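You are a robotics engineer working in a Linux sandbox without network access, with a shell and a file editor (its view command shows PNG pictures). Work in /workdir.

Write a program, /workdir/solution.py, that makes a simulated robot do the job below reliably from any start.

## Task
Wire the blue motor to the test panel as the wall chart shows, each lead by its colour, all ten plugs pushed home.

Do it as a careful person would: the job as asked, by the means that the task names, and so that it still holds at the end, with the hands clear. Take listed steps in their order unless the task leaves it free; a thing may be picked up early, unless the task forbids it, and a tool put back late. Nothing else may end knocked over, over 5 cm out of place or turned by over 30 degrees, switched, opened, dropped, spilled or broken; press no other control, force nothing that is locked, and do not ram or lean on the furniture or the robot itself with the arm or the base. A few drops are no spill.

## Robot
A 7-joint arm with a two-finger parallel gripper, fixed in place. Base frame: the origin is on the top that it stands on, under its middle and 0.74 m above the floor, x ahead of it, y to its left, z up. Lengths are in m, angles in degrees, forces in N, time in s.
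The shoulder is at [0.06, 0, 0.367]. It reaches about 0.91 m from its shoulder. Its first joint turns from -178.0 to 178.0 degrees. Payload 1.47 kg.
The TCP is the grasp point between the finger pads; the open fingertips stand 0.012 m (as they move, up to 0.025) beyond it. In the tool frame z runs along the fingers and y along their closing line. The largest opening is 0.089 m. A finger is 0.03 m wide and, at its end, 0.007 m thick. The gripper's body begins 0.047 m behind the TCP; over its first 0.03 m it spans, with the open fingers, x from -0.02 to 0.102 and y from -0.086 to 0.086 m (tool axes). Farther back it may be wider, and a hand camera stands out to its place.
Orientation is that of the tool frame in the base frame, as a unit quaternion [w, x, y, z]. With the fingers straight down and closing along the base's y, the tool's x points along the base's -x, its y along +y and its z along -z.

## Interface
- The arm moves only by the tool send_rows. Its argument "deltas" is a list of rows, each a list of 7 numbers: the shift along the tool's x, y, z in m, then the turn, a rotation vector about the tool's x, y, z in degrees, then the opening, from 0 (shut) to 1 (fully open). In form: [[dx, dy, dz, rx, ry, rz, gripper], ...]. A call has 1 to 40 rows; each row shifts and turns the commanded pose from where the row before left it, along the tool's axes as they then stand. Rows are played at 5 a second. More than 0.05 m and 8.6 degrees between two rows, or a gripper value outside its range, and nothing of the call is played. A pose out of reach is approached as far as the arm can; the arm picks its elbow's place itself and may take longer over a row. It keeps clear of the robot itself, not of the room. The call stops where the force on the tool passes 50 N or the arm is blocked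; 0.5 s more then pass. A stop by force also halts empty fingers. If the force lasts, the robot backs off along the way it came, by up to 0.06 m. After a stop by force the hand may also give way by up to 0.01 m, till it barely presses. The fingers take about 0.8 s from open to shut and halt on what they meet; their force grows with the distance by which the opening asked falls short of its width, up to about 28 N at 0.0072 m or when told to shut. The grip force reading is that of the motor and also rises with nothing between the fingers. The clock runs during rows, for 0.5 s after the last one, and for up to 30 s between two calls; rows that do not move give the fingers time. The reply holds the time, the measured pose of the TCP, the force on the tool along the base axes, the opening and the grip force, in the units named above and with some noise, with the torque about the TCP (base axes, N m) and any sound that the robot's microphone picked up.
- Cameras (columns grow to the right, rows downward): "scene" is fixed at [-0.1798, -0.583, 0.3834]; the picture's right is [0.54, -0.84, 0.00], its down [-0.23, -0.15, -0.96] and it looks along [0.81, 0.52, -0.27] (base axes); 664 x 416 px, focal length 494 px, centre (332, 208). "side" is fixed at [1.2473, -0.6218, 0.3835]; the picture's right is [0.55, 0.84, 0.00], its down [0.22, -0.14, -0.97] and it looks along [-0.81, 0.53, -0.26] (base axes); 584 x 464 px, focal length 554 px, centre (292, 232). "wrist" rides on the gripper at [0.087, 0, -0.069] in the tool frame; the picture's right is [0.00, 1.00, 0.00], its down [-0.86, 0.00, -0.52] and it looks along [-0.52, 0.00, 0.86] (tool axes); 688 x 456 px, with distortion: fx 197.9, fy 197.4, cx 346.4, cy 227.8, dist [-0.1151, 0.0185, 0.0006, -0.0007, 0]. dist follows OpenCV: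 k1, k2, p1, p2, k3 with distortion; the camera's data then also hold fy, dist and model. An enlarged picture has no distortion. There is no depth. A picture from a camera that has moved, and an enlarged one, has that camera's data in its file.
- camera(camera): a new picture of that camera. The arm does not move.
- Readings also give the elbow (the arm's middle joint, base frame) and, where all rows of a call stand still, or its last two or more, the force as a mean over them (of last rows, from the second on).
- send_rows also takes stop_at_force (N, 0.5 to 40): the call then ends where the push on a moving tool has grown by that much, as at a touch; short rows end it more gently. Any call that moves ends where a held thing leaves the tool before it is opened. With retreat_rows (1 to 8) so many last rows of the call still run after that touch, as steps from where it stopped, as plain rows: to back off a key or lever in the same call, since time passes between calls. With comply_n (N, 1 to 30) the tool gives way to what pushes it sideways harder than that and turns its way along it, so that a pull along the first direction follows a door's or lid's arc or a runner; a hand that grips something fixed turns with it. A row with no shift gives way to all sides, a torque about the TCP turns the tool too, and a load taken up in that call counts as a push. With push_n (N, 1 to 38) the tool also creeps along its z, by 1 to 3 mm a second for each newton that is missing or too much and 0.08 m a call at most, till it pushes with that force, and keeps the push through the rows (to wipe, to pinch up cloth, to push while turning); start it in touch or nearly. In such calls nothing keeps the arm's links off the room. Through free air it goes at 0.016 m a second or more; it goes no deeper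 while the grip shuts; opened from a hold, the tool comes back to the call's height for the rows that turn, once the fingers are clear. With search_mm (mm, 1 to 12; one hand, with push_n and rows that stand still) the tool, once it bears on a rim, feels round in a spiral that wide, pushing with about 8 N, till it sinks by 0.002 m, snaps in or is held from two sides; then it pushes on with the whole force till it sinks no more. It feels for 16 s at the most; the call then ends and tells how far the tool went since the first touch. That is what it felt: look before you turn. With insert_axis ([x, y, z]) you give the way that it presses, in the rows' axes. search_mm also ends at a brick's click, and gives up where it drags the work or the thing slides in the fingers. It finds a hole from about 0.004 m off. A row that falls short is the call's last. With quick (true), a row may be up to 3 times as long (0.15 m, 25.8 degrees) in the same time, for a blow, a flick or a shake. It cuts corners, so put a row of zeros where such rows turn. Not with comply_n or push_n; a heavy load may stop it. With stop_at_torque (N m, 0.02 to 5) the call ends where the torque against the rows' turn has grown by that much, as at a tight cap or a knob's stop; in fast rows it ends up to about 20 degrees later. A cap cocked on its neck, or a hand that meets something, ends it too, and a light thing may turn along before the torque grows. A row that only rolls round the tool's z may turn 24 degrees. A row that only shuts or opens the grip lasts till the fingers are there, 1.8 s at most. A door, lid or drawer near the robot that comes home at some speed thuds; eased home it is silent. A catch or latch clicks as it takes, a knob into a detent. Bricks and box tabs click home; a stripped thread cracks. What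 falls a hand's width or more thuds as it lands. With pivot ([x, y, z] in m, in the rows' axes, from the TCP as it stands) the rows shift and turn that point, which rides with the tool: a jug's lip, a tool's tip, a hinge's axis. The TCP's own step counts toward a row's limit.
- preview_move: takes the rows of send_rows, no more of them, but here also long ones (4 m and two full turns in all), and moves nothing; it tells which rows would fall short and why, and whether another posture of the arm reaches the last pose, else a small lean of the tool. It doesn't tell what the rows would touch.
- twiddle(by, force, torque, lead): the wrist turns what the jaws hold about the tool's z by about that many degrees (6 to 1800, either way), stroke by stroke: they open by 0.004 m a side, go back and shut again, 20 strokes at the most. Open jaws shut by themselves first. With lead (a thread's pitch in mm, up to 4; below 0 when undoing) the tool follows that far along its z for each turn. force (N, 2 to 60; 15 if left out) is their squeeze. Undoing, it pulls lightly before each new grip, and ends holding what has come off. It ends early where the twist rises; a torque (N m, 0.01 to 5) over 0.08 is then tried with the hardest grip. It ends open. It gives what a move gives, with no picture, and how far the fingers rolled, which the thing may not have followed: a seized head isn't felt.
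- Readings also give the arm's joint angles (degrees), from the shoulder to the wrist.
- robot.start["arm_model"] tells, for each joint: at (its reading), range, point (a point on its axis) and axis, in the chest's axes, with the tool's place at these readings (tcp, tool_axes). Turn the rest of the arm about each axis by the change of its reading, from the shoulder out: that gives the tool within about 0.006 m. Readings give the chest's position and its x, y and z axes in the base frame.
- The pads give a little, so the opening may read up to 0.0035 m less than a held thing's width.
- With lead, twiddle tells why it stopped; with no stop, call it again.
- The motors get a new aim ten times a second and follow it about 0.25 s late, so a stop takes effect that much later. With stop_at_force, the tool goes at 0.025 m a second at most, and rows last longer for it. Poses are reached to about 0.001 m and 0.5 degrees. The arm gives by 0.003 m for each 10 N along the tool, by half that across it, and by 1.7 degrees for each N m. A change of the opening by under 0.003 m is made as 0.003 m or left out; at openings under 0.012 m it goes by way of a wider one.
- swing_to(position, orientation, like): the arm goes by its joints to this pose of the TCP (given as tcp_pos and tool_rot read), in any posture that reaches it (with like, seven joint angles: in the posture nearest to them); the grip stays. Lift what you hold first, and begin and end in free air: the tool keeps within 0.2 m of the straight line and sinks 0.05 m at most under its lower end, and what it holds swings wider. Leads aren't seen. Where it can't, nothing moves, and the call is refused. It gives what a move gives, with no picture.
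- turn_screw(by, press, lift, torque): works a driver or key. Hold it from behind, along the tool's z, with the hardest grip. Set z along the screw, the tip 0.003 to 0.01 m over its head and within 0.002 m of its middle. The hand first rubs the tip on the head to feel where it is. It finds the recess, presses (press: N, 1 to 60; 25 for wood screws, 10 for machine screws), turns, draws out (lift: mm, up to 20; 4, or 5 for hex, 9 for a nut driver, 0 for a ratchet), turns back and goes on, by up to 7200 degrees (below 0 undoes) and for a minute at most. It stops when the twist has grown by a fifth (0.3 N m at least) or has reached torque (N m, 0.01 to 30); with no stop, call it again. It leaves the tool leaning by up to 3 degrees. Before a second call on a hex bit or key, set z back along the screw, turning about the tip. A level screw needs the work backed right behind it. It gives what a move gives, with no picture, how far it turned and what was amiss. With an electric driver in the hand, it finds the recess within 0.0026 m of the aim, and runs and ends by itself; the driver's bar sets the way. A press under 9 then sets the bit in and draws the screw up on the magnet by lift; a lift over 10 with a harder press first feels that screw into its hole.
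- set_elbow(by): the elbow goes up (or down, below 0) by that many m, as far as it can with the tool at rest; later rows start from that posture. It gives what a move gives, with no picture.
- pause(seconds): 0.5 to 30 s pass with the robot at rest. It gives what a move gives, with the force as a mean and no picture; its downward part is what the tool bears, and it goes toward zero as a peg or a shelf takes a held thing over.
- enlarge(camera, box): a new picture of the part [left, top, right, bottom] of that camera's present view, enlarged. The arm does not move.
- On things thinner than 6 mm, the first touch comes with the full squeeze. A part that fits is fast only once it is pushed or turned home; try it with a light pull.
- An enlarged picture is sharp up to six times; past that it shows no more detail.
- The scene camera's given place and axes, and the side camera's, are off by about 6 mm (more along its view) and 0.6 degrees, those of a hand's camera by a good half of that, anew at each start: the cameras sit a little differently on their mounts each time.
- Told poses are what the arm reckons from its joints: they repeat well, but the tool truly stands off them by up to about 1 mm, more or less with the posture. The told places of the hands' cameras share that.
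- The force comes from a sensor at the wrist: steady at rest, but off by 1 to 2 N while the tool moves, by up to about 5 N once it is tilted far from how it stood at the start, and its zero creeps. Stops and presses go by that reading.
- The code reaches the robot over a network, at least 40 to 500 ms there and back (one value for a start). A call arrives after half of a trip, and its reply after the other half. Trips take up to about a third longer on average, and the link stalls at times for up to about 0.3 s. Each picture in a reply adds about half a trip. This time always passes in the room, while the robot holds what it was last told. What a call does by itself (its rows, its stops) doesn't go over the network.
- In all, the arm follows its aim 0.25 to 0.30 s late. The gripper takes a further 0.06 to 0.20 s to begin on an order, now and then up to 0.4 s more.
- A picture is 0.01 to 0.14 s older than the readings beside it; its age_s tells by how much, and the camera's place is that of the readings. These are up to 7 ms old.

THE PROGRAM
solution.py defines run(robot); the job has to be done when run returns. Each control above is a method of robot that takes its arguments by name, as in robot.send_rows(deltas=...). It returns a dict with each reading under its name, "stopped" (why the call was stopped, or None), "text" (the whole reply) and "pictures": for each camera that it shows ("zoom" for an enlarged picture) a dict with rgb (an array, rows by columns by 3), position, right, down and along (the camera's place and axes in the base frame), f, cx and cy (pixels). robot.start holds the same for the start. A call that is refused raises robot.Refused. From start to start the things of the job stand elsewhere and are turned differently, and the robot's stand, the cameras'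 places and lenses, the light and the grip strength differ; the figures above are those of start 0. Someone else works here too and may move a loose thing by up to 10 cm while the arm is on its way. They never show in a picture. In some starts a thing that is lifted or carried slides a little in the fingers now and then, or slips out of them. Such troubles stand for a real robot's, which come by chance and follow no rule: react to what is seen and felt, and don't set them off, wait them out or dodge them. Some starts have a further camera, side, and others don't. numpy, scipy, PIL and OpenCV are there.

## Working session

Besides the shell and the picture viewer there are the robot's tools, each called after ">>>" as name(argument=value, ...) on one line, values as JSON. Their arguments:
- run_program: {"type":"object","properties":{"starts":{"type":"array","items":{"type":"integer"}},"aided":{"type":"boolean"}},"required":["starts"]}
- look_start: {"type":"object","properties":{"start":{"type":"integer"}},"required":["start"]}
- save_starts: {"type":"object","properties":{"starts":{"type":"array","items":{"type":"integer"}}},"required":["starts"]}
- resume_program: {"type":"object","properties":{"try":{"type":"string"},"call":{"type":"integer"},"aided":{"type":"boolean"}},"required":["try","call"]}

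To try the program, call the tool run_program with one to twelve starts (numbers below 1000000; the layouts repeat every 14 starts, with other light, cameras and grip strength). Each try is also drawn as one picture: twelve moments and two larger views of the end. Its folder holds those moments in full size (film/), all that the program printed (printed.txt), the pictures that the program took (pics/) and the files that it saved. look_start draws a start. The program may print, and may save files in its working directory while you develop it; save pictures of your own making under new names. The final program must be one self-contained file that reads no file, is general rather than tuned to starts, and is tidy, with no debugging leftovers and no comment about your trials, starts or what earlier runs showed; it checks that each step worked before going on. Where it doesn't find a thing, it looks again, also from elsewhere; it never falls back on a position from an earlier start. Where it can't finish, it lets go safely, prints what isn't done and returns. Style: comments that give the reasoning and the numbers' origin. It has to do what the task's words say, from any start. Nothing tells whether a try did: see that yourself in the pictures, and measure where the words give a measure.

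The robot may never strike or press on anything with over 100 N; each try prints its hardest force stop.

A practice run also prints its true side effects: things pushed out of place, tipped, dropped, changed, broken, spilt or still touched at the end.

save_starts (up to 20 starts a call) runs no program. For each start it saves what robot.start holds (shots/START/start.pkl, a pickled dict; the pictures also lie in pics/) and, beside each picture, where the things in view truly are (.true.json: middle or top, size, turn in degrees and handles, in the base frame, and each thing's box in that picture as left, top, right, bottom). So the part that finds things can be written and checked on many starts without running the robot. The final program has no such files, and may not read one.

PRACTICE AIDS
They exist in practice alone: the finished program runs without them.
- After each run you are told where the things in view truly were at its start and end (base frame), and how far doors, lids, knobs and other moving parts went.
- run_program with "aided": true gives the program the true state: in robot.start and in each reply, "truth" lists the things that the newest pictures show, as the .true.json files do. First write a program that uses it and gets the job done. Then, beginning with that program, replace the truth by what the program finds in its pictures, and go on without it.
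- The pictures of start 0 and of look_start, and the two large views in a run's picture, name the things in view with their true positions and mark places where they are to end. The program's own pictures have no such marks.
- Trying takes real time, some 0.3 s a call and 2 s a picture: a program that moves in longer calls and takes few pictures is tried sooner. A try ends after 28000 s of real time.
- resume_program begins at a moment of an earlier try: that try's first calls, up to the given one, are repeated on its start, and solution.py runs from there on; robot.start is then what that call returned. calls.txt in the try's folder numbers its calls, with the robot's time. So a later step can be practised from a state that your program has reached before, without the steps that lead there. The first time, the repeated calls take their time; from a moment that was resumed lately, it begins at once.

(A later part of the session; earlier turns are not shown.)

>>> run_program(starts=[0,1,2,3], aided=true)

```text
start 0: the program ran to its end; ended at 962 s after 549 calls; force stops 0; side effects: none; picture: runs/011_start0/film.png
truly, at the start (base frame, m): red test lead middle [0.574, -0.255, 0.003]; red plug middle [0.344, -0.266, 0.006], turned -88.0 degrees; red plug middle [0.805, -0.252, 0.006], turned -98.0 degrees; black test lead middle [0.504, -0.243, 0.005]; black plug middle [0.273, -0.239, 0.006], turned 90.0 degrees; black plug middle [0.733, -0.268, 0.006], turned -91.0 degrees; yellow test lead middle [0.584, -0.173, 0.003]; yellow plug middle [0.353, -0.157, 0.006], turned -105.0 degrees; yellow plug middle [0.814, -0.177, 0.006], turned -150.0 degrees; blue test lead middle [0.473, -0.173, 0.004]; blue plug middle [0.244, -0.191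, 0.006], turned 92.0 degrees; blue plug middle [0.699, -0.129, 0.006], turned -79.0 degrees; green test lead middle [0.618, -0.063, 0.003]; green plug middle [0.386, -0.038, 0.006], turned -153.0 degrees; green plug middle [0.85, -0.086, 0.006], turned -116.0 degrees
truly, at the end (base frame, m): red test lead middle [0.448, -0.122, 0.036]; red plug middle [0.347, -0.02, 0.062], turned 93.0 degrees; red plug middle [0.587, -0.02, 0.062], turned 176.0 degrees; black test lead middle [0.514, -0.134, 0.037]; black plug middle [0.415, -0.023, 0.062], turned 135.0 degrees; black plug middle [0.617, -0.037, 0.062], turned -27.0 degrees; yellow test lead middle [0.414, -0.11, 0.029]; yellow plug middle [0.28, -0.019, 0.062], turned 101.0 degrees; yellow plug middle [0.557, -0.004, 0.062], turned -42.0 degrees; blue test lead middle [0.477, -0.128, 0.031]; blue plug middle [0.381, -0.021, 0.062], turned -166.0 degrees; blue plug middle [0.647, -0.051, 0.062], turned -28.0 degrees; green test lead middle [0.404, -0.115, 0.029]; green plug middle [0.313, -0.019, 0.062], turned 176.0 degrees; green plug middle [0.526, 0.011, 0.062], turned -168.0 degrees; grey test panel middle [0.35, 0.067, 0.07], turned -2.0 degrees
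Not done: there is no room to press the yellow plug at the panel home

start 1: the program ran to its end; ended at 814 s after 605 calls; force stops 2, the hardest at 54 N; side effects: none; picture: runs/011_start1/film.png
truly, at the start (base frame, m): red test lead middle [0.42, 0.154, 0.003]; red plug middle [0.647, 0.19, 0.006], turned -101.0 degrees; red plug middle [0.193, 0.115, 0.006], turned 98.0 degrees; black test lead middle [0.562, 0.147, 0.004]; black plug middle [0.793, 0.153, 0.006], turned 76.0 degrees; black plug middle [0.33, 0.157, 0.007], turned -166.0 degrees; yellow test lead middle [0.515, 0.111, 0.003]; yellow plug middle [0.746, 0.119, 0.006], turned 61.0 degrees; yellow plug middle [0.3, 0.045, 0.006], turned 104.0 degrees; blue test lead middle [0.652, 0.064, 0.003]; blue plug middle [0.885, 0.053, 0.006], turned -4.0 degrees; blue plug middle [0.42, 0.075, 0.006], turned 57.0 degrees; green test lead middle [0.425, 0.009, 0.003]; green plug middle [0.655, 0.047, 0.006], turned 42.0 degrees; green plug middle [0.195, -0.03, 0.006], turned 79.0 degrees; rewound blue motor middle [0.44, -0.118, 0.07], turned 178.0 degrees
truly, at the end (base frame, m): red test lead middle [0.42, 0.154, 0.003]; red plug middle [0.647, 0.19, 0.007], turned 92.0 degrees; red plug middle [0.193, 0.115, 0.007], turned 101.0 degrees; black test lead middle [0.561, 0.148, 0.004]; black plug middle [0.792, 0.153, 0.007], turned 87.0 degrees; black plug middle [0.33, 0.157, 0.007], turned 176.0 degrees; yellow test lead middle [0.515, 0.109, 0.003]; yellow plug middle [0.746, 0.119, 0.007], turned 87.0 degrees; yellow plug middle [0.299, 0.041, 0.007], turned 122.0 degrees; blue test lead middle [0.456, 0.022, 0.05]; blue plug middle [0.663, -0.027, 0.061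], turned -155.0 degrees; blue plug middle [0.291, -0.041, 0.062], turned 163.0 degrees; green test lead middle [0.545, 0.056, 0.055]; green plug middle [0.729, -0.006, 0.062], turned -154.0 degrees; green plug middle [0.408, 0.026, 0.062], turned -150.0 degrees; grey test panel middle [0.73, -0.1, 0.07], turned -158.0 degrees

start 2: the program ran to its end; ended at 948 s after 715 calls; force stops 0; side effects: none; picture: runs/011_start2/film.png
truly, at the start (base frame, m): red test lead middle [0.334, -0.502, 0.003]; red plug middle [0.16, -0.347, 0.006], turned -180.0 degrees; red plug middle [0.508, -0.656, 0.006], turned -161.0 degrees; black test lead middle [0.259, -0.389, 0.003]; black plug middle [0.093, -0.226, 0.006], turned -161.0 degrees; black plug middle [0.424, -0.553, 0.006], turned -173.0 degrees; yellow test lead middle [0.372, -0.368, 0.004]; yellow plug middle [0.163, -0.266, 0.006], turned 62.0 degrees; yellow plug middle [0.554, -0.507, 0.006], turned -140.0 degrees; blue test lead middle [0.3, -0.288, 0.003]; blue plug middle [0.109, -0.155, 0.006], turned 143.0 degrees; blue plug middle [0.491, -0.421, 0.006], turned -156.0 degrees; green test lead middle [0.39, -0.399, 0.003]; green plug middle [0.218, -0.245, 0.006], turned -131.0 degrees; green plug middle [0.564, -0.552, 0.006], turned -133.0 degrees; grey test panel middle [0.32, -0.156, 0.07], turned -37.0 degrees
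truly, at the end (base frame, m): red test lead middle [0.322, -0.387, 0.038]; red plug middle [0.283, -0.225, 0.062], turned -7.0 degrees; red plug middle [0.494, -0.379, 0.062], turned -105.0 degrees; black test lead middle [0.381, -0.416, 0.022]; black plug middle [0.34, -0.261, 0.062], turned 124.0 degrees; black plug middle [0.519, -0.401, 0.062], turned 138.0 degrees; yellow test lead middle [0.299, -0.354, 0.031]; yellow plug middle [0.225, -0.189, 0.062], turned -32.0 degrees; yellow plug middle [0.468, -0.356, 0.062], turned -42.0 degrees; blue test lead middle [0.375, -0.414, 0.045]; blue plug middle [0.312, -0.243, 0.062], turned 148.0 degrees; blue plug middle [0.544, -0.424, 0.062], turned 141.0 degrees; green test lead middle [0.305, -0.364, 0.031]; green plug middle [0.254, -0.207, 0.062], turned 148.0 degrees; green plug middle [0.443, -0.334, 0.062], turned 136.0 degrees; grey test panel middle [0.328, -0.151, 0.07], turned -32.0 degrees

start 3: the program ran to its end; ended at 935 s after 649 calls; force stops 0; side effects: none; picture: runs/011_start3/film.png
truly, at the start (base frame, m): red test lead middle [0.644, -0.147, 0.003]; red plug middle [0.411, -0.136, 0.006], turned -141.0 degrees; red plug middle [0.876, -0.157, 0.006], turned -122.0 degrees; black test lead middle [0.503, -0.103, 0.003]; black plug middle [0.273, -0.095, 0.006], turned -86.0 degrees; black plug middle [0.735, -0.125, 0.006], turned 76.0 degrees; yellow test lead middle [0.592, -0.051, 0.004]; yellow plug middle [0.362, -0.072, 0.006], turned -90.0 degrees; yellow plug middle [0.824, -0.041, 0.006], turned -164.0 degrees; blue test lead middle [0.51, -0.068, 0.004]; blue plug middle [0.291, -0.14, 0.006], turned 93.0 degrees; blue plug middle [0.74, -0.033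, 0.006], turned -78.0 degrees; green test lead middle [0.642, 0.012, 0.003]; green plug middle [0.411, -0.014, 0.006], turned -141.0 degrees; green plug middle [0.874, 0.039, 0.006], turned -104.0 degrees
truly, at the end (base frame, m): red test lead middle [0.643, -0.148, 0.004]; red plug middle [0.411, -0.143, 0.007], turned 89.0 degrees; red plug middle [0.876, -0.163, 0.007], turned -93.0 degrees; black test lead middle [0.572, -0.057, 0.042]; black plug middle [0.482, 0.043, 0.062], turned -165.0 degrees; black plug middle [0.715, 0.032, 0.062], turned 6.0 degrees; yellow test lead middle [0.51, -0.065, 0.028]; yellow plug middle [0.347, 0.023, 0.062], turned 143.0 degrees; yellow plug middle [0.647, 0.023, 0.062], turned 7.0 degrees; blue test lead middle [0.605, -0.047, 0.04]; blue plug middle [0.448, 0.038, 0.062], turned 58.0 degrees; blue plug middle [0.748, 0.036, 0.062], turned -173.0 degrees; green test lead middle [0.553, -0.038, 0.017]; green plug middle [0.381, 0.027, 0.062], turned -170.0 degrees; green plug middle [0.771, 0.018, 0.007], turned -66.0 degrees; rewound blue motor middle [0.668, 0.126, 0.07], turned 7.0 degrees
```

```bash
cd /workdir; for s in 0 1; do echo "== $s"; cat runs/011_start$s/log.txt | cut -c1-200; done
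```

```text
== 0
[27 t32] the green plug at the panel Drag
[34 t47] touch 0.0004 [-2.3  0.   4.8]
[44 t68] the green plug at the panel Pick
[51 t83] touch 0.0003 [-2.3  0.3  5.9]
[53 t85] picked roll 17 lean 6 gap 0.0128 higher -0.0001
[58 t103] ring [0.0001 0.     0.0009] [ 0.1 -0.1 -0.2]
[63 t111] in 0.0086 [-1.9 -4.6  2.1] 
[68 t118] push True 2.2:5 3.8:8 4.6:13 5.7:17 9.1:14
[76 t127] the green plug at the motor Drag
[83 t142] touch 0.0005 [-2.5  0.4  4.5]
[93 t160] the green plug at the motor Pick
[100 t174] touch 0.0004 [-2.6  0.2  5.1]
[102 t177] picked roll 155 lean 6 gap 0.0132 higher 0.0007
[107 t190] ring [0.0006 0.     0.001 ] [-0.1 -0.7  0.1]
[110 t196] in 0.0088 [-1.1 -3.4  1.5] 
[115 t202] push True 1.5:5 2.3:7 3.3:9 4.6:11 7.2:11
[123 t211] the blue plug at the panel Pick
[131 t229] touch 0.0004 [-2.   0.7  6.9]
[133 t232] picked roll -39 lean 6 gap 0.0132 higher 0.0005
[138 t248] ring [-0.0007 -0.      0.0013] [-0.4 -0.4  0.4]
[140 t252] in 0.007 [-0.8 -8.  -0.4] 
[146 t260] push True 3.6:5 5.1:7 5.4:11 6.5:15 7.3:19 10.2:17
[154 t269] the blue plug at the motor Pick
[161 t283] touch 0.0005 [-3.1  0.3  4.6]
[163 t286] picked roll 164 lean 6 gap 0.0141 higher 0.0003
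[168 t298] ring [-0.0011 -0.      0.0014] [-0.2 -0.1  0.1]
[173 t305] in 0.0076 [-0.6 -3.5 -0.8] 
[180 t314] push True 1.7:4 3.4:4 3.9:7 5.0:9 5.5:11 8.1:11 10.0:12
[188 t324] the yellow plug at the motor Drag
[195 t339] touch 0.0006 [-0.8 -0.1  2.5]
[205 t359] the yellow plug at the motor Pick
[212 t372] touch 0.0006 [-2.5  0.1  3.7]
[214 t374] picked roll 146 lean 6 gap 0.0128 higher 0.0002
[219 t390] ring [ 0.     -0.      0.0009] [-0.5 -0.2 -0.2]
[224 t398] in 0.0063 [-2.8 -5.6  2.7] 
[230 t406] push True 4.1:4 5.4:5 6.3:6 7.0:9 8.7:10 11.4:10
[238 t415] the yellow plug at the panel Drag
[243 t427] TROUBLE there is no room to pinch the yellow lead
[250 t439] the yellow plug at the panel Drag
[257 t455] TROUBLE the fingers came down on something
[264 t467] the yellow plug at the panel Drag
[271 t480] touch 0.0002 [-3.4  0.4  6.7]
[281 t499] the yellow plug at the panel Pick
[289 t515] touch 0.0001 [-1.9  0.1  7.8]
[291 t518] picked roll -34 lean 6 gap 0.0128 higher -0.0003
[296 t529] ring [0.0004 0.     0.0009] [-0.6  0.1 -0.2]
[301 t537] in 0.0084 [-1.9 -5.1  0.9] 
[306 t543] push True 2.6:5 3.7:9 4.7:14 5.6:18 8.9:15
[314 t554] the red plug at the panel Pick
[322 t570] touch 0.0003 [-2.2  1.1  5.9]
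[324 t572] picked roll -44 lean 6 gap 0.0128 higher 0.0006
[329 t588] ring [-0.0004  0.      0.0012] [-0.6 -0.2  0.3]
[332 t594] in 0.0085 [-1.6 -4.6  0.5] 
[337 t601] push True 2.8:5 3.8:7 4.9:10 6.1:14 8.8:13
[345 t610] the red plug at the motor Drag
[352 t624] touch 0.0002 [-2.9  0.7  5.5]
[362 t642] the red plug at the motor Drag
[371 t660] touch 0.0 [-2.8  0.8  4.8]
[382 t681] the red plug at the motor Drag
[390 t696] touch 0.0003 [-2.8  0.6  4. ]
[401 t714] the red plug at the motor Pick
[408 t727] touch 0.0003 [-2.  -1.9  4.1]
[410 t730] picked roll 137 lean 6 gap 0.0128 higher 0.0008
[415 t745] ring [-0.0002 -0.      0.001 ] [-0.9 -0.3  0.2]
[417 t749] in 0.0074 [-2.7 -4.9  0.8] 
[424 t759] push True 3.0:4 4.8:5 5.5:7 6.4:9 7.0:11 8.7:12 10.5:12
[432 t768] the black plug at the panel Pick
[440 t783] touch 0.0005 [-2.1  0.   5.9]
[442 t786] picked roll -67 lean 6 gap 0.0128 higher -0.0001
[447 t802] ring [-0.0013  0.      0.0013] [-1.3 -0.2  0.4]
[452 t809] in 0.0066 [-2.3 -7.6  0.7] 
[458 t817] push True 3.9:6 5.2:6 6.3:11 6.8:14 7.4:18 10.9:15
[466 t826] the black plug at the motor Pick
[473 t840] touch 0.0006 [-2.8  0.2  4.4]
[475 t842] picked roll 167 lean 6 gap 0.0128 higher 0.0001
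[480 t860] ring [-0.0006  0.      0.0011] [-1.1 -0.2  0.4]
[483 t866] in 0.0064 [-4.2 -4.7  3.3] 
[488 t872] push True 4.3:3 5.4:6 6.0:8 7.2:10 9.8:9
[495 t882]     red 0.91 [-2.   1.5]
[495 t882]     green 0.91 [-2.  1.]
[495 t882]     blue 0.91 [-2.  1.]
[495 t882]     yellow 0.85 [-2.  0.]
[495 t882]     black 0.8 [-1.5  1.5]
[495 t882] inspect panel {0: 2.0, 1: 2.0, 2: 2.0, 3: 2.0, 4: 1.5}
[500 t890] boot 0.0088
[508 t901] push False -0.0:7 0.1:13 1.1:17 1.2:22 1.3:29 2.1:33 2.4:38 2.6:46
[517 t915] boot 0.0088
[524 t924] push False 0.1:10 0.7:15 1.2:20 1.1:26 2.2:33 2.4:39 3.6:43
[536 t943] boot 0.0084
[545 t955] push False 0.1:6 0.2:13 0.2:17 1.5:21 1.6:25 2.2:30 3.0:33 3.3:39 5.5:40
== 1
[19 t16] the green plug at the panel Pick
[27 t32] touch 0.0009 [-2.6 -0.4  5.6]
[29 t34] picked roll 176 lean 6 gap 0.0127 higher 0.0002
[35 t50] ring [ 0.0008 -0.      0.0018] [0.4 0.2 0.2]
[40 t55] in 0.0059 [ 2.2 -5.7  1.8] 
[52 t67] push True 0.9:8 4.5:6 5.8:7 6.3:9 6.9:11 7.4:14 7.6:15 8.2:18 8.4:20 8.9:23 10.2:23 12.3:23
[60 t76] the green plug at the motor Drag
[67 t86] touch 0.0008 [-2.4 -0.2  6. ]
[77 t104] the green plug at the motor Pick
[84 t114] touch 0.0007 [-2.  -1.5  7.5]
[86 t116] picked roll -39 lean 6 gap 0.0127 higher -0.0002
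[91 t125] ring [ 0.0012 -0.      0.0009] [ 0.4 -0.2  0.3]
[95 t130] in 0.0058 [ 2.6 -6.8  1.3] 
[103 t138] push True 3.1:5 5.4:5 5.8:7 6.4:11 7.1:14 7.5:16 8.1:18 12.1:16
[111 t144] the blue plug at the motor Pick
[119 t156] touch 0.0008 [-2.1 -0.5  8.3]
[121 t158] picked roll 13 lean 6 gap 0.0127 higher 0.0005
[126 t168] ring [-0.0004  0.      0.0007] [ 0.3 -0.3  0. ]
[131 t174] in 0.0087 [ 1.  -4.3  0.1] 
[136 t179] push True 1.8:6 2.7:8 3.9:12 5.7:13 8.0:13
[144 t186] the blue plug at the panel Drag
[151 t197] touch 0.0008 [-3.4 -1.1  7.4]
[161 t214] the blue plug at the panel Drag
[168 t225] touch 0.0005 [-1.8 -0.8  6. ]
[179 t242] the blue plug at the panel Drag
[187 t255] touch 0.0003 [ 0.  -0.5  5.4]
[198 t270] the blue plug at the panel Drag
[202 t276] TROUBLE there is no room to pinch the blue lead
[208 t283] the blue plug at the panel Drag
[215 t294] touch 0.0005 [-1.3 -1.1  6.5]
[225 t307] the blue plug at the panel Pick
[229 t313] TROUBLE the blue plug can't be taken as it lies
[235 t319] the blue plug at the panel Drag
[242 t329] touch 0.0004 [-1.8 -0.9  8. ]
[252 t342] the blue plug at the panel Pick
[256 t348] TROUBLE the blue plug can't be taken as it lies
[262 t354] the blue plug at the panel Drag
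[268 t364] TROUBLE the fingers came down on something
[274 t371] the blue plug at the panel Drag
[281 t382] touch 0.001 [-3.7 -0.9  6.8]
[291 t395] the blue plug at the panel Pick
[295 t401] TROUBLE the blue plug can't be taken as it lies
[301 t408] the blue plug at the panel Drag
[307 t417] TROUBLE the fingers came down on something
[313 t424] the blue plug at the panel Drag
[321 t435] touch 0.0009 [-2.  -0.7  6.5]
[331 t450] the blue plug at the panel Pick
[339 t462] touch 0.0005 [-1.6 -0.2  6.4]
[341 t464] picked roll -163 lean 6 gap 0.0133 higher -0.0001
[346 t474] ring [0.0073 0.     0.0001] [ 0.   0.2 -0.2]
[349 t478] in 0.0049 [ 2.3 -6.5  2.4] 
[370 t500] push False 0.5:10 3.4:9 3.7:11 3.8:14 4.1:16 4.4:19 5.0:21 5.6:23 5.8:26 6.3:28 6.7:31 7.2:31 8.9:32 13.1:30 13.5:33 15.6:32 18.1:1 18.1:3 18.1:6 18.1:9 18.2:12
[377 t506]     red -0.76 [ 3. -3.]
[377 t506]     green -0.14 [ 3. -3.]
[377 t506]     blue -0.22 [ 3. -3.]
[377 t506]     yellow -0.69 [3. 3.]
[377 t506]     black -0.77 [3. 3.]
[377 t506] inspect panel {}
[380 t509] the green plug at the panel Drag
[384 t517] TROUBLE there is no room to pinch the green lead
[390 t524] the green plug at the panel Drag
[394 t530] TROUBLE the green lead is not where it was
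[400 t536] the green plug at the panel Drag
[404 t542] TROUBLE the green lead is not where it was
[410 t548] the blue plug at the panel Drag
[414 t555] TROUBLE the blue lead is not where it was
[420 t562] the green plug at the panel Drag
[424 t570] TROUBLE there is no room to pinch the green lead
[430 t578] the green plug at the panel Drag
[434 t584] TROUBLE the green lead is not where it was
[440 t589] the green plug at the panel Drag
[444 t596] TROUBLE the green lead is not where it was
[450 t602] the blue plug at the panel Drag
[454 t608] TROUBLE the blue lead is not where it was
[460 t616] the green plug at the panel Drag
[467 t627] touch 0.0008 [-1.6 -0.2  7. ]
[469 t629] TROUBLE the fingers shut at 0.0000 m
[475 t637] the green plug at the panel Drag
[479 t643] TROUBLE the green lead is not where it was
[485 t648] the blue plug at the panel Drag
[489 t656] TROUBLE the blue lead is not where it was
[495 t663] the green plug at the panel Drag
[499 t669] TROUBLE the green lead is not where it was
[505 t675] the green plug at the panel Drag
[509 t684] TROUBLE there is no room to pinch the green lead
[515 t692] the green plug at the panel Drag
[519 t698] TROUBLE the green lead is not where it was
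[525 t703] the blue plug at the panel Drag
[529 t710] TROUBLE the blue lead is not where it was
[535 t717] the green plug at the panel Drag
[539 t724] TROUBLE the green lead is not where it was
[545 t730] the green plug at the panel Drag
[549 t739] TROUBLE there is no room to pinch the green lead
[555 t747] the green plug at the panel Drag
[559 t753] TROUBLE the green lead is not where it was
[565 t759] the green plug at the panel Drag
[569 t767] TROUBLE there is no room to pinch the green lead
[575 t775] the blue plug at the panel Drag
[579 t782] TROUBLE the blue lead is not where it was
[585 t789] the green plug at the panel Drag
[589 t796] TROUBLE the green lead is not where it was
[595 t802] the green plug at the panel Drag
[599 t808] TROUBLE the green lead is not where it was
```

```bash
cd /workdir && for s in 2 3; do echo "== $s"; cat runs/011_start$s/log.txt | grep -v -E "touch|picked|\] in " | cut -c1-160; done; grep -n STOP runs/011_start1/trace.txt | cut -c1-400 | head -20; cat dev/common.py dev/show.py dev/replay.py
```

```text
== 2
[19 t16] the yellow plug at the panel Pick
[35 t43] ring [-0.     -0.      0.0009] [ 0.  -0.3  0.1]
[45 t53] push True 3.4:4 4.8:6 5.4:11 6.5:15 10.5:12
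[53 t61] the yellow plug at the motor Drag
[71 t91] the yellow plug at the motor Drag
[89 t119] the yellow plug at the motor Pick
[103 t142] ring [-0.0001  0.      0.001 ] [-0.2 -0.4  0.2]
[117 t156] push True 0.8:7 5.6:4 6.1:7 6.6:8 7.1:10 7.6:12 8.2:14 8.7:17 12.8:14
[125 t164] the green plug at the motor Pick
[139 t194] ring [0.0001 0.     0.0011] [-0.2 -0.4  0.8]
[148 t204] push True 2.1:3 3.1:5 3.8:7 4.4:8 7.4:9 8.9:10
[156 t211] the green plug at the panel Drag
[174 t236] the green plug at the panel Pick
[188 t258] ring [-0.    -0.     0.001] [ 0.  -0.3  0.3]
[199 t270] push True 2.5:6 3.9:9 4.5:13 5.1:18 5.9:21 10.1:18
[207 t277] the blue plug at the motor Drag
[211 t284] TROUBLE there is no room to pinch the blue lead
[217 t291] the black plug at the panel Pick
[219 t294] TROUBLE the arm refused a move (it found no way there; nothing moved)
[224 t297] the black plug at the motor Pick
[238 t321] ring [-0.0006  0.      0.0013] [ 0.2 -0.1  0.2]
[251 t335] push True 2.1:5 5.2:4 5.5:6 6.3:8 6.9:10 7.5:12 8.0:13 10.7:13
[259 t342] the black plug at the panel Pick
[274 t369] ring [-0.0014  0.      0.0009] [ 0.1 -0.2  0.2]
[283 t379] push True 2.2:3 3.4:6 4.5:8 6.6:8 8.7:8
[291 t385] the blue plug at the motor Drag
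[308 t412] the blue plug at the motor Pick
[315 t421] TROUBLE the fingers came down on something
[321 t427] the blue plug at the motor Drag
[339 t452] the blue plug at the motor Drag
[358 t481] the blue plug at the motor Pick
[372 t504] ring [-0.0015  0.      0.0013] [ 0.1 -0.4  0. ]
[385 t517] push True 4.0:3 5.4:4 5.9:6 6.4:7 7.4:9 8.0:10 10.1:11 11.8:11
[393 t525] the blue plug at the panel Drag
[412 t555] the blue plug at the panel Drag
[430 t582] the blue plug at the panel Drag
[434 t589] TROUBLE there is no room to pinch the blue lead
[440 t596] the blue plug at the panel Drag
[458 t628] the blue plug at the panel Drag
[477 t661] the blue plug at the panel Drag
[494 t683] the blue plug at the panel Drag
[512 t706] the blue plug at the panel Pick
[526 t729] ring [-0.001   0.      0.0009] [ 0.3 -0.5  0.4]
[539 t743] push True 1.1:10 1.3:15 2.2:19 2.2:21 2.4:27 2.7:32 11.8:18 11.9:21 12.0:27 12.3:31 17.1:27
[547 t750] the red plug at the panel Pick
[562 t775] ring [-0.0006  0.      0.0011] [ 0.5 -0.4  0.1]
[572 t785] push True 2.1:4 3.7:7 4.9:10 5.7:13 8.6:13 10.3:15
[580 t792] the red plug at the motor Pick
[594 t817] ring [-0.0007  0.      0.0014] [ 0.4 -0.3  0.5]
[606 t830] push True 2.9:3 3.6:5 4.7:6 5.2:8 6.1:10 8.2:10 10.4:10
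[613 t838]     red 0.89 [-2.  0.]
[613 t838]     green 0.9 [-2.5  0. ]
[613 t838]     blue 0.9 [-2.5 -0. ]
[613 t838]     yellow 0.85 [-2.  -0.5]
[613 t838]     black 0.84 [-2.   0.5]
[613 t838] inspect panel {0: 2.0, 1: 2.5, 2: 2.0, 3: 2.5, 4: 2.0}
[618 t844] boot 0.008
[626 t852] push False 0.1:8 0.1:14 0.3:18 0.4:26 1.8:29 3.2:32 3.5:39 3.6:43
[635 t863] boot 0.008
[644 t872] push False 0.0:5 0.1:10 0.2:14 0.2:19 0.3:25 0.6:29 2.6:30 2.9:34 3.1:40
[653 t883] boot 0.0084
[667 t897] push False 0.1:5 0.6:9 0.6:12 0.7:17 0.8:21 0.9:27 0.9:30 2.2:33 2.4:37 5.9:36 6.6:38 8.8:38 12.7:36 18.7:30
[673 t904]     red -0.65 [ 3. -3.]
[673 t904]     green -0.62 [ 3. -3.]
[673 t904]     blue -0.66 [ 3. -3.]
[673 t904]     yellow -0.58 [ 3. -3.]
[673 t904]     black -0.67 [ 3. -3.]
[673 t904] inspect panel {}
[676 t906]     red 0.92 [-1.  1.]
[676 t906]     green 0.91 [-1.5  0.5]
[676 t906]     blue 0.89 [-1.   1.5]
[676 t906]     yellow 0.9 [-1.   0.5]
[676 t906]     black 0.8 [-2.  1.]
[676 t906] inspect motor {0: 1.5, 1: 1.0, 2: 1.0, 3: 2.0, 4: 1.0}
[682 t915] boot 0.0088
[706 t939] push False 0.0:4 0.0:6 0.2:8 0.6:11 0.8:13 2.0:14 2.0:16 2.1:18 2.2:20 2.3:22 2.3:25 2.4:27 2.5:30 2.6:32 2.6:33 2.7:36 3.0:1 2.9:3 3.0:6 3.0:8 3.1:1
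[712 t945]     red 0.92 [-1.  1.]
[712 t945]     green 0.91 [-1.   0.5]
[712 t945]     blue 0.89 [-1.   1.5]
[712 t945]     yellow 0.9 [-1.   0.5]
[712 t945]     black 0.77 [-0.5  1. ]
[712 t945] inspect motor {0: 1.0, 1: 1.0, 2: 1.0, 3: 0.5, 4: 1.0}
== 3
[19 t19] the green plug at the panel Drag
[25 t30] TROUBLE the fingers came down on something
[31 t38] the green plug at the panel Drag
[37 t48] TROUBLE the fingers came down on something
[43 t55] the blue plug at the panel Pick
[58 t87] ring [-0.0003 -0.      0.0014] [ 0.1  0.  -0.2]
[69 t100] push True 2.7:4 5.9:4 6.3:6 7.6:8 8.4:10 10.4:11 12.8:11
[77 t106] the blue plug at the motor Drag
[95 t139] the blue plug at the motor Drag
[112 t167] the blue plug at the motor Drag
[129 t193] the blue plug at the motor Drag
[147 t226] the blue plug at the motor Pick
[161 t252] ring [-0.0006  0.      0.0017] [-0.4 -0.8 -0.1]
[176 t269] push True 1.0:6 5.9:4 6.4:6 7.0:8 7.5:9 7.9:11 8.4:13 8.9:14 9.4:16 13.5:15
[184 t277] the green plug at the panel Drag
[190 t287] TROUBLE the fingers came down on something
[196 t294] the black plug at the panel Pick
[211 t327] ring [-0.0008  0.      0.0017] [ 0.1 -0.5  0.4]
[226 t344] push True 4.0:5 5.4:6 5.8:9 6.7:12 7.0:15 7.1:18 7.2:22 7.1:25 9.1:27 9.4:30 16.8:22
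[234 t351] the black plug at the motor Drag
[251 t380] the black plug at the motor Pick
[265 t409] ring [-0.0004  0.      0.0015] [-0.2 -0.2 -0.1]
[284 t430] push True 0.5:6 1.6:8 6.8:5 6.9:8 7.3:10 7.4:12 7.9:14 8.2:15 8.6:18 9.2:19 9.6:21 9.7:24 9.7:26 9.8:28 13.9:25
[292 t438] the yellow plug at the panel Pick
[306 t463] ring [ 0.0013 -0.      0.0013] [ 0.  -0.5 -0.5]
[313 t472] push True 2.5:3 3.9:5 5.9:8 7.7:8 9.2:11
[321 t479] the yellow plug at the motor Pick
[336 t506] ring [0.0004 0.     0.0014] [ 0.3 -0.3  0.2]
[354 t527] push True 0.9:5 4.2:5 6.0:6 6.7:8 7.0:10 7.0:12 7.1:14 7.1:17 7.3:19 7.3:21 7.4:23 7.5:26 7.7:29 8.1:30 8.4:33 19.3:23
[362 t534] the green plug at the panel Drag
[379 t558] the green plug at the panel Pick
[393 t580] ring [ 0.0006 -0.      0.0014] [-0.4  0.1  0. ]
[401 t590] push True 2.9:6 4.8:7 5.6:11 6.5:15 7.3:18 10.9:16
[409 t598] the green plug at the motor Drag
[413 t605] TROUBLE there is no room to pinch the green lead
[419 t612] the green plug at the motor Drag
[423 t619] TROUBLE there is no room to pinch the green lead
[429 t626] the green plug at the motor Drag
[433 t633] TROUBLE there is no room to pinch the green lead
[439 t640] the green plug at the motor Drag
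[443 t647] TROUBLE there is no room to pinch the green lead
[449 t654] the green plug at the motor Drag
[453 t661] TROUBLE there is no room to pinch the green lead
[459 t668] the green plug at the motor Drag
[463 t675] TROUBLE there is no room to pinch the green lead
[469 t682] the green plug at the motor Drag
[473 t689] TROUBLE there is no room to pinch the green lead
[479 t696] the green plug at the motor Drag
[483 t703] TROUBLE there is no room to pinch the green lead
[489 t710] the green plug at the motor Drag
[493 t717] TROUBLE there is no room to pinch the green lead
[499 t724] the green plug at the motor Drag
[503 t731] TROUBLE there is no room to pinch the green lead
[509 t738] the green plug at the motor Drag
[513 t746] TROUBLE there is no room to pinch the green lead
[519 t753] the green plug at the motor Drag
[523 t759] TROUBLE there is no room to pinch the green lead
[529 t766] the green plug at the motor Drag
[533 t773] TROUBLE there is no room to pinch the green lead
[539 t780] the green plug at the motor Drag
[543 t788] TROUBLE there is no room to pinch the green lead
[549 t795] the green plug at the motor Drag
[553 t802] TROUBLE there is no room to pinch the green lead
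[559 t808] the green plug at the motor Drag
[563 t816] TROUBLE there is no room to pinch the green lead
[569 t822] the green plug at the motor Drag
[573 t829] TROUBLE there is no room to pinch the green lead
[579 t836] the green plug at the motor Drag
[583 t843] TROUBLE there is no room to pinch the green lead
[589 t850] the green plug at the motor Drag
[593 t857] TROUBLE there is no room to pinch the green lead
[599 t864] the green plug at the motor Drag
[603 t871] TROUBLE there is no room to pinch the green lead
[609 t878] the green plug at the motor Drag
[613 t886] TROUBLE there is no room to pinch the green lead
[619 t892] the green plug at the motor Drag
[623 t899] TROUBLE there is no room to pinch the green lead
[629 t906] the green plug at the motor Drag
[633 t913] TROUBLE there is no room to pinch the green lead
[639 t921] the green plug at the motor Drag
[643 t928] TROUBLE there is no room to pinch the green lead
154:154 send_rows {'stop_at_force': 6} 5 t 204.7 [0.489, 0.083, 0.0447] F [2.6, -2.9, 0.6] gap 0.0031 J [10.9, 29.2, 0.0, 134.3, 0.1, 16.5, 9.4] STOP stopped in row 5: the force on the tool changed by as much as was asked; the commanded pose now lies on the row's line, as far along as the tool got []
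171:171 send_rows {'stop_at_force': 6} 5 t 230.8 [0.458, 0.0988, 0.0444] F [2.7, -3.8, 0.6] gap 0.0028 J [14.9, 26.5, -0.7, 139.9, 1.6, 13.6, 31.9] STOP stopped in row 3: the force on the tool changed by as much as was asked; the commanded pose now lies on the row's line, as far along as the tool got []
175:175 send_rows {} 5 t 237.4 [0.4541, 0.0866, 0.1907] F [0.6, -0.5, 4.1] gap 0.0161 J [15.1, 0.6, -1.9, 141.4, -3.5, 38.0, 36.4] STOP stopped in row 5: the force on the tool passed its limit at 54 N (the readings are from after the stop); the commanded pose is now the measured one []
190:190 send_rows {'stop_at_force': 6} 5 t 259.3 [0.4213, 0.0992, 0.0432] F [2.5, -2.9, 0.0] gap 0.0031 J [15.1, 23.5, 0.2, 146.9, 0.6, 9.5, 20.2] STOP stopped in row 2: the force on the tool changed by as much as was asked; the commanded pose now lies on the row's line, as far along as the tool got []
246:246 send_rows {'stop_at_force': 4} 1 t 334.8 [0.3166, 0.0542, 0.038] F [-0.3, -0.5, 1.4] gap 0.0028 J [12.1, 16.8, -0.9, 167.4, -2.8, -4.1, -10.2] STOP stopped in row 1: the force on the tool changed by as much as was asked; the commanded pose now lies on the row's line, as far along as the tool got []
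268:268 send_rows {'stop_at_force': 4} 1 t 363.7 [0.3262, 0.082, 0.0284] F [-0.2, -0.6, 1.2] gap 0.0177 J [16.9, 20.7, 0.1, 163.9, -0.2, -4.6, 1.2] STOP stopped in row 1: the force on the tool changed by as much as was asked; the commanded pose now lies on the row's line, as far along as the tool got []
307:307 send_rows {'stop_at_force': 4} 1 t 416.6 [0.4574, 0.0619, 0.0631] F [0.3, 0.1, 0.5] gap 0.018 J [10.7, 22.1, -1.6, 142.2, -5.0, 15.6, 8.5] STOP stopped in row 1: the force on the tool changed by as much as was asked; the commanded pose now lies on the row's line, as far along as the tool got []
366:366 send_rows {} 2 t 495.4 [0.6654, -0.0255, 0.0802] F [-1.0, 1.0, 0.2] gap 0.0127 J [8.5, 45.8, -11.4, 94.8, 6.2, 39.1, -114.8] STOP stopped in row 2: the force on the tool passed its limit at 50 N (the readings are from after the stop); the commanded pose is now the measured one []
import sys, pickle, glob, json
sys.path.insert(0,'/workdir/dev')
from lib import *
def load_log(f):
    L=pickle.load(open(f,'rb'))
    bench=Bench(*L['bench']); devs=[Device(*d) for d in L['devices']]
    pics=[]
    for d,h in L['pics']:
        p=Picture(d,L['mount']); p.hidden=h; pics.append(p)
    return L,bench,devs,pics
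def save(name,im): cv2.imwrite('/workdir/v/'+name,np.clip(im,0,255).astype(np.uint8)[:,:,::-1])
PAL={'red':(255,0,0),'green':(0,255,0),'blue':(0,80,255),'yellow':(255,255,0),'black':(255,0,255)}
def draw_map(m,pics,plugs=(),lines=()):
    im=np.zeros(m.points.shape)
    for p in pics:
        c,s=p.sample(m.points); im[s]=c[s]
    im[~m.top]*=0.5
    for c,k in m.masks.items(): im[k]=0.3*im[k]+0.7*np.array(PAL[c])
    im=np.ascontiguousarray(np.clip(im,0,255).astype(np.uint8))
    px=lambda p: tuple(int(round(v)) for v in (p-m.points[0,0])@m.directions.T/m.step)
    for l in lines:
        if l is not None:
            for p in l: cv2.circle(im,px(p),0,(255,255,255),-1)
    for p in plugs:
        cv2.arrowedLine(im,px(p.centre),px(p.point(0.03)),(0,255,255),1,tipLength=0.3)
    return im[::-1]
def look(run,n):
    d=pickle.load(open(f'/workdir/runs/{run}/look{n:04d}.pkl','rb'))
    p=Picture(d['data'],d['mount']); p.info=d
    for ranges in hand_boxes(d['gap'])[:1] + hand_boxes(d['gap'])[5:]:
        p.hidden |= p.outline(d['tcp'] + box_corners(ranges) @ d['axes'].T)
    return p
def state(run,n=9999):
    fs=[f for f in sorted(glob.glob(f'/workdir/runs/{run}/state*.pkl')) if int(f[-8:-4])<=n]
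    S=pickle.load(open(fs[-1],'rb')); S['bench']=Bench(*S['bench']); S['devices']=[Device(*d) for d in S['devices']]
    return S
def tile(ims,cols,w=None):
    if w: ims=[cv2.resize(np.ascontiguousarray(np.clip(i,0,255).astype(np.uint8)),(w,int(i.shape[0]*w/i.shape[1])),interpolation=cv2.INTER_AREA) for i in ims]
    H=max(i.shape[0] for i in ims); W=max(i.shape[1] for i in ims)
    out=np.zeros((H*((len(ims)+cols-1)//cols),W*cols,3),np.uint8)
    for k,i in enumerate(ims): out[k//cols*H:k//cols*H+i.shape[0],k%cols*W:k%cols*W+i.shape[1]]=i
    save('a.png',out)
def label(im,t):
    im=np.ascontiguousarray(np.clip(im,0,255).astype(np.uint8)); s=im.shape[1]/500
    cv2.putText(im,str(t),(4,int(22*s)),0,0.8*s,(255,0,255),max(1,int(2*s))); return im
from common import *
# show.py cols width run:n,n,n ...
ims=[]
for a in sys.argv[3:]:
    run,ns=a.split(':')
    for n in ns.split(','):
        ims.append(label(look(run,int(n)).rgb,f'{run[4:]} {n}'))
tile(ims,int(sys.argv[1]),int(sys.argv[2]))
from common import *
import lib
lib.log=lambda *a: None
class R: pass
def job_at(run,n):
    S=state(run,n); r=R(); r.start=pickle.load(open(f"/workdir/shots/{int(run.split('start')[1])%14}/start.pkl",'rb'))
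    job=Job(r); job.bench=S['bench']; job.devices=S['devices']; job.room=Room(job.arm.kinematics,job.devices)
    W={d.name:d for d in job.devices}
    if 'ends' in S: job.ends=[End(c,W[d],i,h) for c,d,i,h in S['ends']]; job.gripped_at=S['gripped_at']
    else: job.ends=[End(c,W[d],i,(c,k) in S['home']) for c,w in S['wiring'].items() for k,(d,i) in enumerate(w)]
    pics=[look(run,S['n']-1),look(run,S['n'])]
    m=LeadMap(pics,job.room.outlines,job.bench.point(0,0,PLUG_RADIUS),job.bench.yaw-np.pi/2,((-0.52,0.52),(-0.26,0.28)),0.001)
    return job,m,pics,S['n']
if __name__=='__main__':
    ims=[]
    for a in sys.argv[3:]:
        run,ns=a.split(':')
        for n in ns.split(','):
            job,m,pics,n=job_at(run,int(n))
            ends=[(e.device.name[0],e.plug,e.line) for c in COLOURS for e in job.find_ends(m,c)]
            step=job.next_step(m)
            print(run,n,[(p.colour[:3],e,round(p.likeness,2)) if p else (e,None) for e,p,l in ends],None if step is None else (str(step[0]),type(step[1]).__name__))
            im=np.ascontiguousarray(draw_map(m,pics,[p for _,p,_ in ends if p],[l for _,_,l in ends])[::-1])
            px=lambda p: tuple(int(round(v)) for v in (p-m.points[0,0])@m.directions.T/m.step)
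            if step and isinstance(step[1],Drag): cv2.arrowedLine(im,px(step[1].pinch.position),px(step[1].pinch.position+step[1].shift),(255,255,255),2)
            if step and isinstance(step[1],Pick): cv2.circle(im,px(step[1].plug.centre),22,(255,255,255),1)
            ims.append(label(im[::-1][40:-40,60:-60],f'{run[4:]} {n}'))
    tile(ims,int(sys.argv[1]),int(sys.argv[2]))
```

View /workdir/runs/011_start1/film.png

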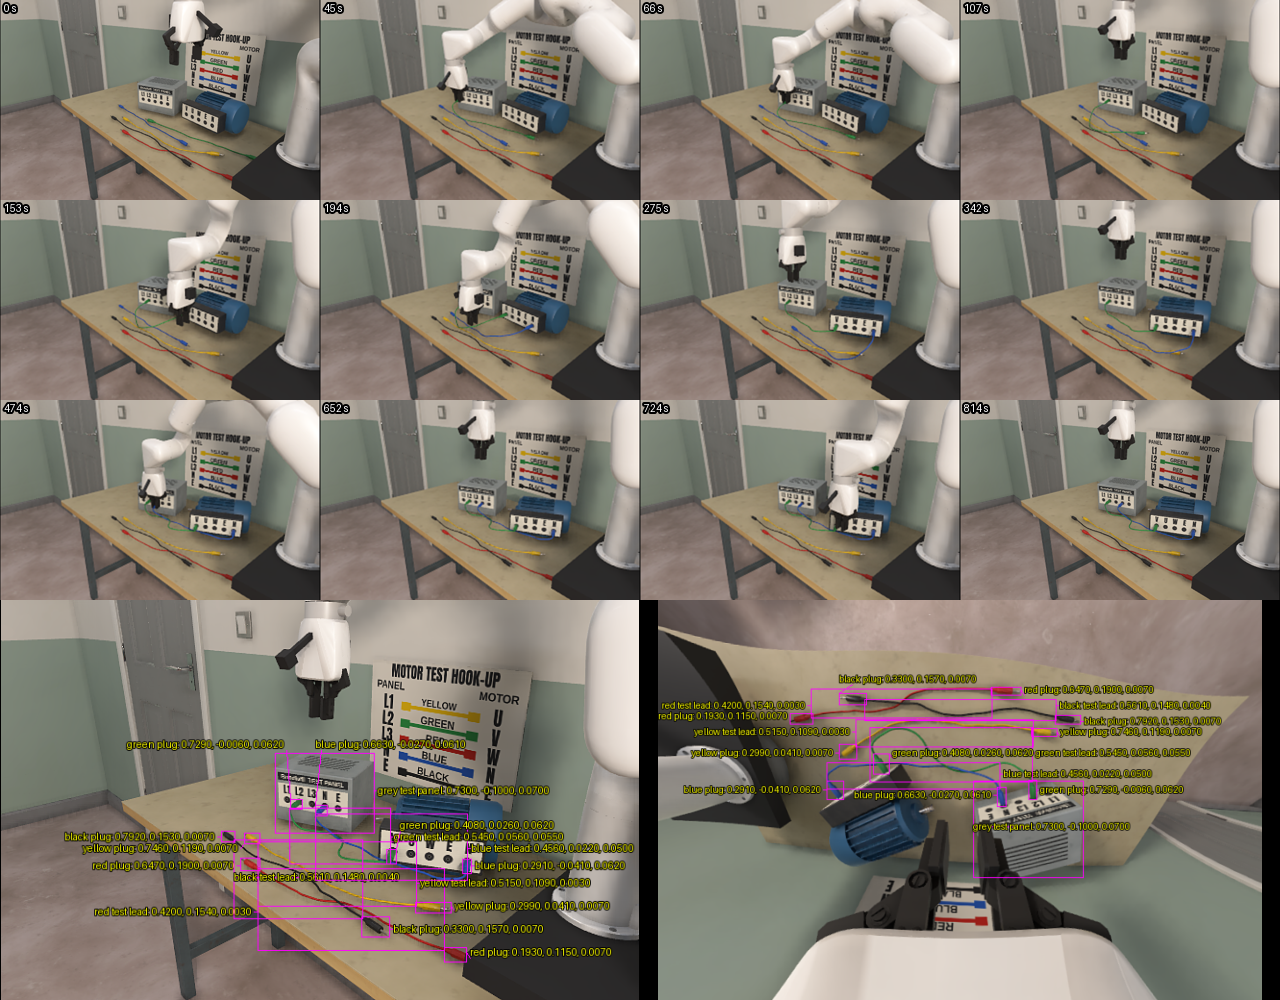

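```bash
cd /workdir && sed -n 140,180p runs/011_start1/trace.txt | cut -c1-190; ls runs/011_start1/ | grep look | sed -n 20,45p | tr '\n' ' '; ls runs/011_start1/film
```

```text
140 send_rows {'stop_at_force': 8} 1 t 182.9 [0.3762, -0.0023, 0.1091] F [0.3, -0.3, 0.0] gap 0.0208 J [-1.3, 2.0, 1.4, 159.7, -18.7, 19.2, -70.5]   []
141 send_rows {} 4 t 184.3 [0.3764, -0.0019, 0.2413] F [0.4, -0.1, 0.5] gap 0.0208 J [1.8, -23.1, 1.3, 154.7, -7.4, 48.8, -80.4]   []
142 swing_to {'position': [0.5707360088370693, 0.05611224319653821, 0.32599073081585755], 'orientation': [np.float64(-0.025714220962578593), np.float64(0.675690409912487), np.float64(0.73635
143 enlarge {'camera': 'wrist', 'box': [328, 15, 627, 244]} 0 t None None F None gap None J None   []
144 enlarge {'camera': 'wrist', 'box': [66, 15, 366, 244]} 0 t None None F None gap None J None   []
145 send_rows {} 1 t 189.0 [0.5708, 0.0565, 0.3262] F [0.0, -0.3, 0.1] gap 0.018 J [4.5, 8.4, 0.1, 106.9, 4.4, 64.7, -92.3]   []
146 swing_to {'position': [0.5949067827496701, 0.08329014446578874, 0.24], 'orientation': [np.float64(0.0), np.float64(0.9999492979471173), np.float64(0.010069832921504335), np.float64(-0.0)
147 send_rows {} 4 t 193.2 [0.5956, 0.0831, 0.1067] F [0.1, -0.1, 0.2] gap 0.018 J [9.0, 32.6, -0.1, 111.5, 0.1, 35.8, 7.4]   []
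148 enlarge {'camera': 'wrist', 'box': [289, 143, 404, 254]} 0 t None None F None gap None J None   []
149 send_rows {} 2 t 194.3 [0.5957, 0.0847, 0.0516] F [0.3, -0.3, 0.1] gap 0.018 J [9.0, 40.1, -0.1, 110.2, 0.1, 29.6, 7.5]   []
150 send_rows {'stop_at_force': 4} 1 t 195.9 [0.5948, 0.0844, 0.0278] F [0.3, -0.6, 0.3] gap 0.018 J [9.0, 43.4, -0.1, 109.4, 0.2, 27.1, 7.5]   []
151 send_rows {} 1 t 196.7 [0.5945, 0.0844, 0.0261] F [-3.4, -1.1, 7.4] gap 0.018 J [9.0, 43.7, -0.1, 109.3, 0.2, 26.9, 7.5]   []
152 send_rows {} 1 t 197.5 [0.5944, 0.0843, 0.0271] F [0.2, -0.3, 0.1] gap 0.018 J [9.0, 43.5, -0.1, 109.4, 0.2, 27.0, 7.5]   []
153 send_rows {} 1 t 198.8 [0.5947, 0.0845, 0.0281] F [0.3, -0.2, 0.2] gap 0.0031 J [9.0, 43.4, -0.1, 109.4, 0.1, 27.1, 7.5]   []
154 send_rows {'stop_at_force': 6} 5 t 204.7 [0.489, 0.083, 0.0447] F [2.6, -2.9, 0.6] gap 0.0031 J [10.9, 29.2, 0.0, 134.3, 0.1, 16.5, 9.4] STOP stopped in row 5: the force on the tool chan
155 send_rows {'stop_at_force': 4} 1 t 205.9 [0.4901, 0.0826, 0.0306] F [3.4, -4.3, 1.5] gap 0.0031 J [10.9, 31.8, 0.0, 133.5, 0.1, 14.6, 9.4]   []
156 send_rows {} 1 t 208.0 [0.4906, 0.0824, 0.0311] F [1.3, -1.3, 0.7] gap 0.0152 J [10.8, 31.7, 0.0, 133.2, 0.1, 15.0, 9.3]   []
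157 send_rows {'stop_at_force': 8} 1 t 209.6 [0.4884, 0.0847, 0.0545] F [1.3, -1.0, -0.2] gap 0.0155 J [11.1, 27.3, 0.0, 134.7, 0.1, 17.9, 9.6]   []
158 send_rows {} 5 t 211.3 [0.4883, 0.0845, 0.2385] F [0.0, -0.3, 0.1] gap 0.0161 J [11.1, 0.5, 0.1, 131.9, -0.1, 47.4, 9.8]   []
159 swing_to {'position': [0.5707360088370693, 0.05611224319653821, 0.32599073081585755], 'orientation': [np.float64(-0.025714220962578593), np.float64(0.675690409912487), np.float64(0.73635
160 enlarge {'camera': 'wrist', 'box': [327, 16, 623, 244]} 0 t None None F None gap None J None   []
161 enlarge {'camera': 'wrist', 'box': [66, 16, 364, 244]} 0 t None None F None gap None J None   []
162 send_rows {} 1 t 216.6 [0.5707, 0.0563, 0.3261] F [0.0, -0.6, 0.4] gap 0.0112 J [3.6, 8.4, 1.1, 107.0, 4.3, 64.6, -92.0]   []
163 swing_to {'position': [0.5125927416702344, 0.10116017801910589, 0.24], 'orientation': [np.float64(0.0), np.float64(0.98587835846418), np.float64(-0.16746301774413874), np.float64(-0.0)],
164 send_rows {} 4 t 221.3 [0.5134, 0.1013, 0.1061] F [0.3, -0.5, 0.1] gap 0.0112 J [13.7, 22.2, -1.1, 129.8, 0.9, 28.1, 31.2]   []
165 enlarge {'camera': 'wrist', 'box': [290, 143, 405, 254]} 0 t None None F None gap None J None   []
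166 send_rows {} 2 t 222.4 [0.5134, 0.1013, 0.052] F [0.4, -0.5, 0.7] gap 0.0112 J [13.5, 30.8, -0.8, 128.5, 1.2, 20.6, 30.9]   []
167 send_rows {'stop_at_force': 4} 1 t 224.0 [0.5127, 0.1015, 0.0275] F [0.4, -0.5, 0.4] gap 0.0112 J [13.4, 34.9, -0.7, 127.6, 1.4, 17.6, 30.8]   []
168 send_rows {} 1 t 224.8 [0.5128, 0.1013, 0.0259] F [-1.8, -0.8, 6.0] gap 0.0112 J [13.4, 35.1, -0.7, 127.5, 1.4, 17.3, 30.8]   []
169 send_rows {} 1 t 225.6 [0.5126, 0.1012, 0.0273] F [0.5, -0.7, -0.3] gap 0.0112 J [13.4, 34.9, -0.7, 127.6, 1.4, 17.5, 30.7]   []
170 send_rows {} 1 t 226.8 [0.5127, 0.1012, 0.0278] F [0.1, -0.5, 0.4] gap 0.0028 J [13.4, 34.8, -0.7, 127.6, 1.4, 17.6, 30.7]   []
171 send_rows {'stop_at_force': 6} 5 t 230.8 [0.458, 0.0988, 0.0444] F [2.7, -3.8, 0.6] gap 0.0028 J [14.9, 26.5, -0.7, 139.9, 1.6, 13.6, 31.9] STOP stopped in row 3: the force on the tool c
172 send_rows {'stop_at_force': 4} 1 t 231.9 [0.4592, 0.0988, 0.0312] F [4.1, -5.6, 2.0] gap 0.0028 J [14.8, 29.1, -0.6, 139.0, 1.7, 11.7, 31.8]   []
173 send_rows {} 1 t 234.1 [0.4609, 0.0976, 0.0322] F [2.2, -2.1, 0.8] gap 0.0139 J [14.4, 29.1, -0.5, 138.7, 1.6, 12.2, 31.5]   []
174 send_rows {'stop_at_force': 8} 1 t 235.7 [0.4582, 0.0996, 0.0541] F [4.4, -4.0, -0.3] gap 0.0139 J [15.1, 24.7, -0.8, 140.2, 1.6, 15.1, 32.0]   []
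175 send_rows {} 5 t 237.4 [0.4541, 0.0866, 0.1907] F [0.6, -0.5, 4.1] gap 0.0161 J [15.1, 0.6, -1.9, 141.4, -3.5, 38.0, 36.4] STOP stopped in row 5: the force on the tool passed its limit a
176 swing_to {'position': [0.5707360088370693, 0.05611224319653821, 0.32599073081585755], 'orientation': [np.float64(0.0), np.float64(0.9730785949331392), np.float64(-0.23047353011343313), n
177 swing_to {'position': [0.5707360088370693, 0.05611224319653821, 0.32599073081585755], 'orientation': [np.float64(-0.025714220962578593), np.float64(0.675690409912487), np.float64(0.73635
178 enlarge {'camera': 'wrist', 'box': [328, 15, 627, 244]} 0 t None None F None gap None J None   []
179 enlarge {'camera': 'wrist', 'box': [66, 15, 365, 244]} 0 t None None F None gap None J None   []
180 send_rows {} 1 t 244.6 [0.571, 0.0563, 0.3257] F [0.5, -0.6, -0.1] gap 0.0133 J [1.8, 8.6, 3.0, 106.7, 4.0, 64.9, -91.9]   []
look0077.pkl look0081.pkl look0087.pkl look0089.pkl look0091.pkl look0105.pkl look0110.pkl look0111.pkl look0116.pkl look0122.pkl look0124.pkl look0126.pkl look0138.pkl look0143.pkl look0144.pkl look0148.pkl look0160.pkl look0161.pkl look0165.pkl look0178.pkl look0179.pkl look0184.pkl look0197.pkl look0198.pkl look0202.pkl look0207.pkl 00_0s.png
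01_45s.png
02_66s.png
03_107s.png
04_153s.png
05_194s.png
06_275s.png
07_342s.png
08_474s.png
09_652s.png
10_724s.png
11_814s.png
```

```bash
cd /workdir && python3 dev/show.py 3 520 011_start1:143,144,148,160,161,165,178,179,184
```

```text
(no output)
```

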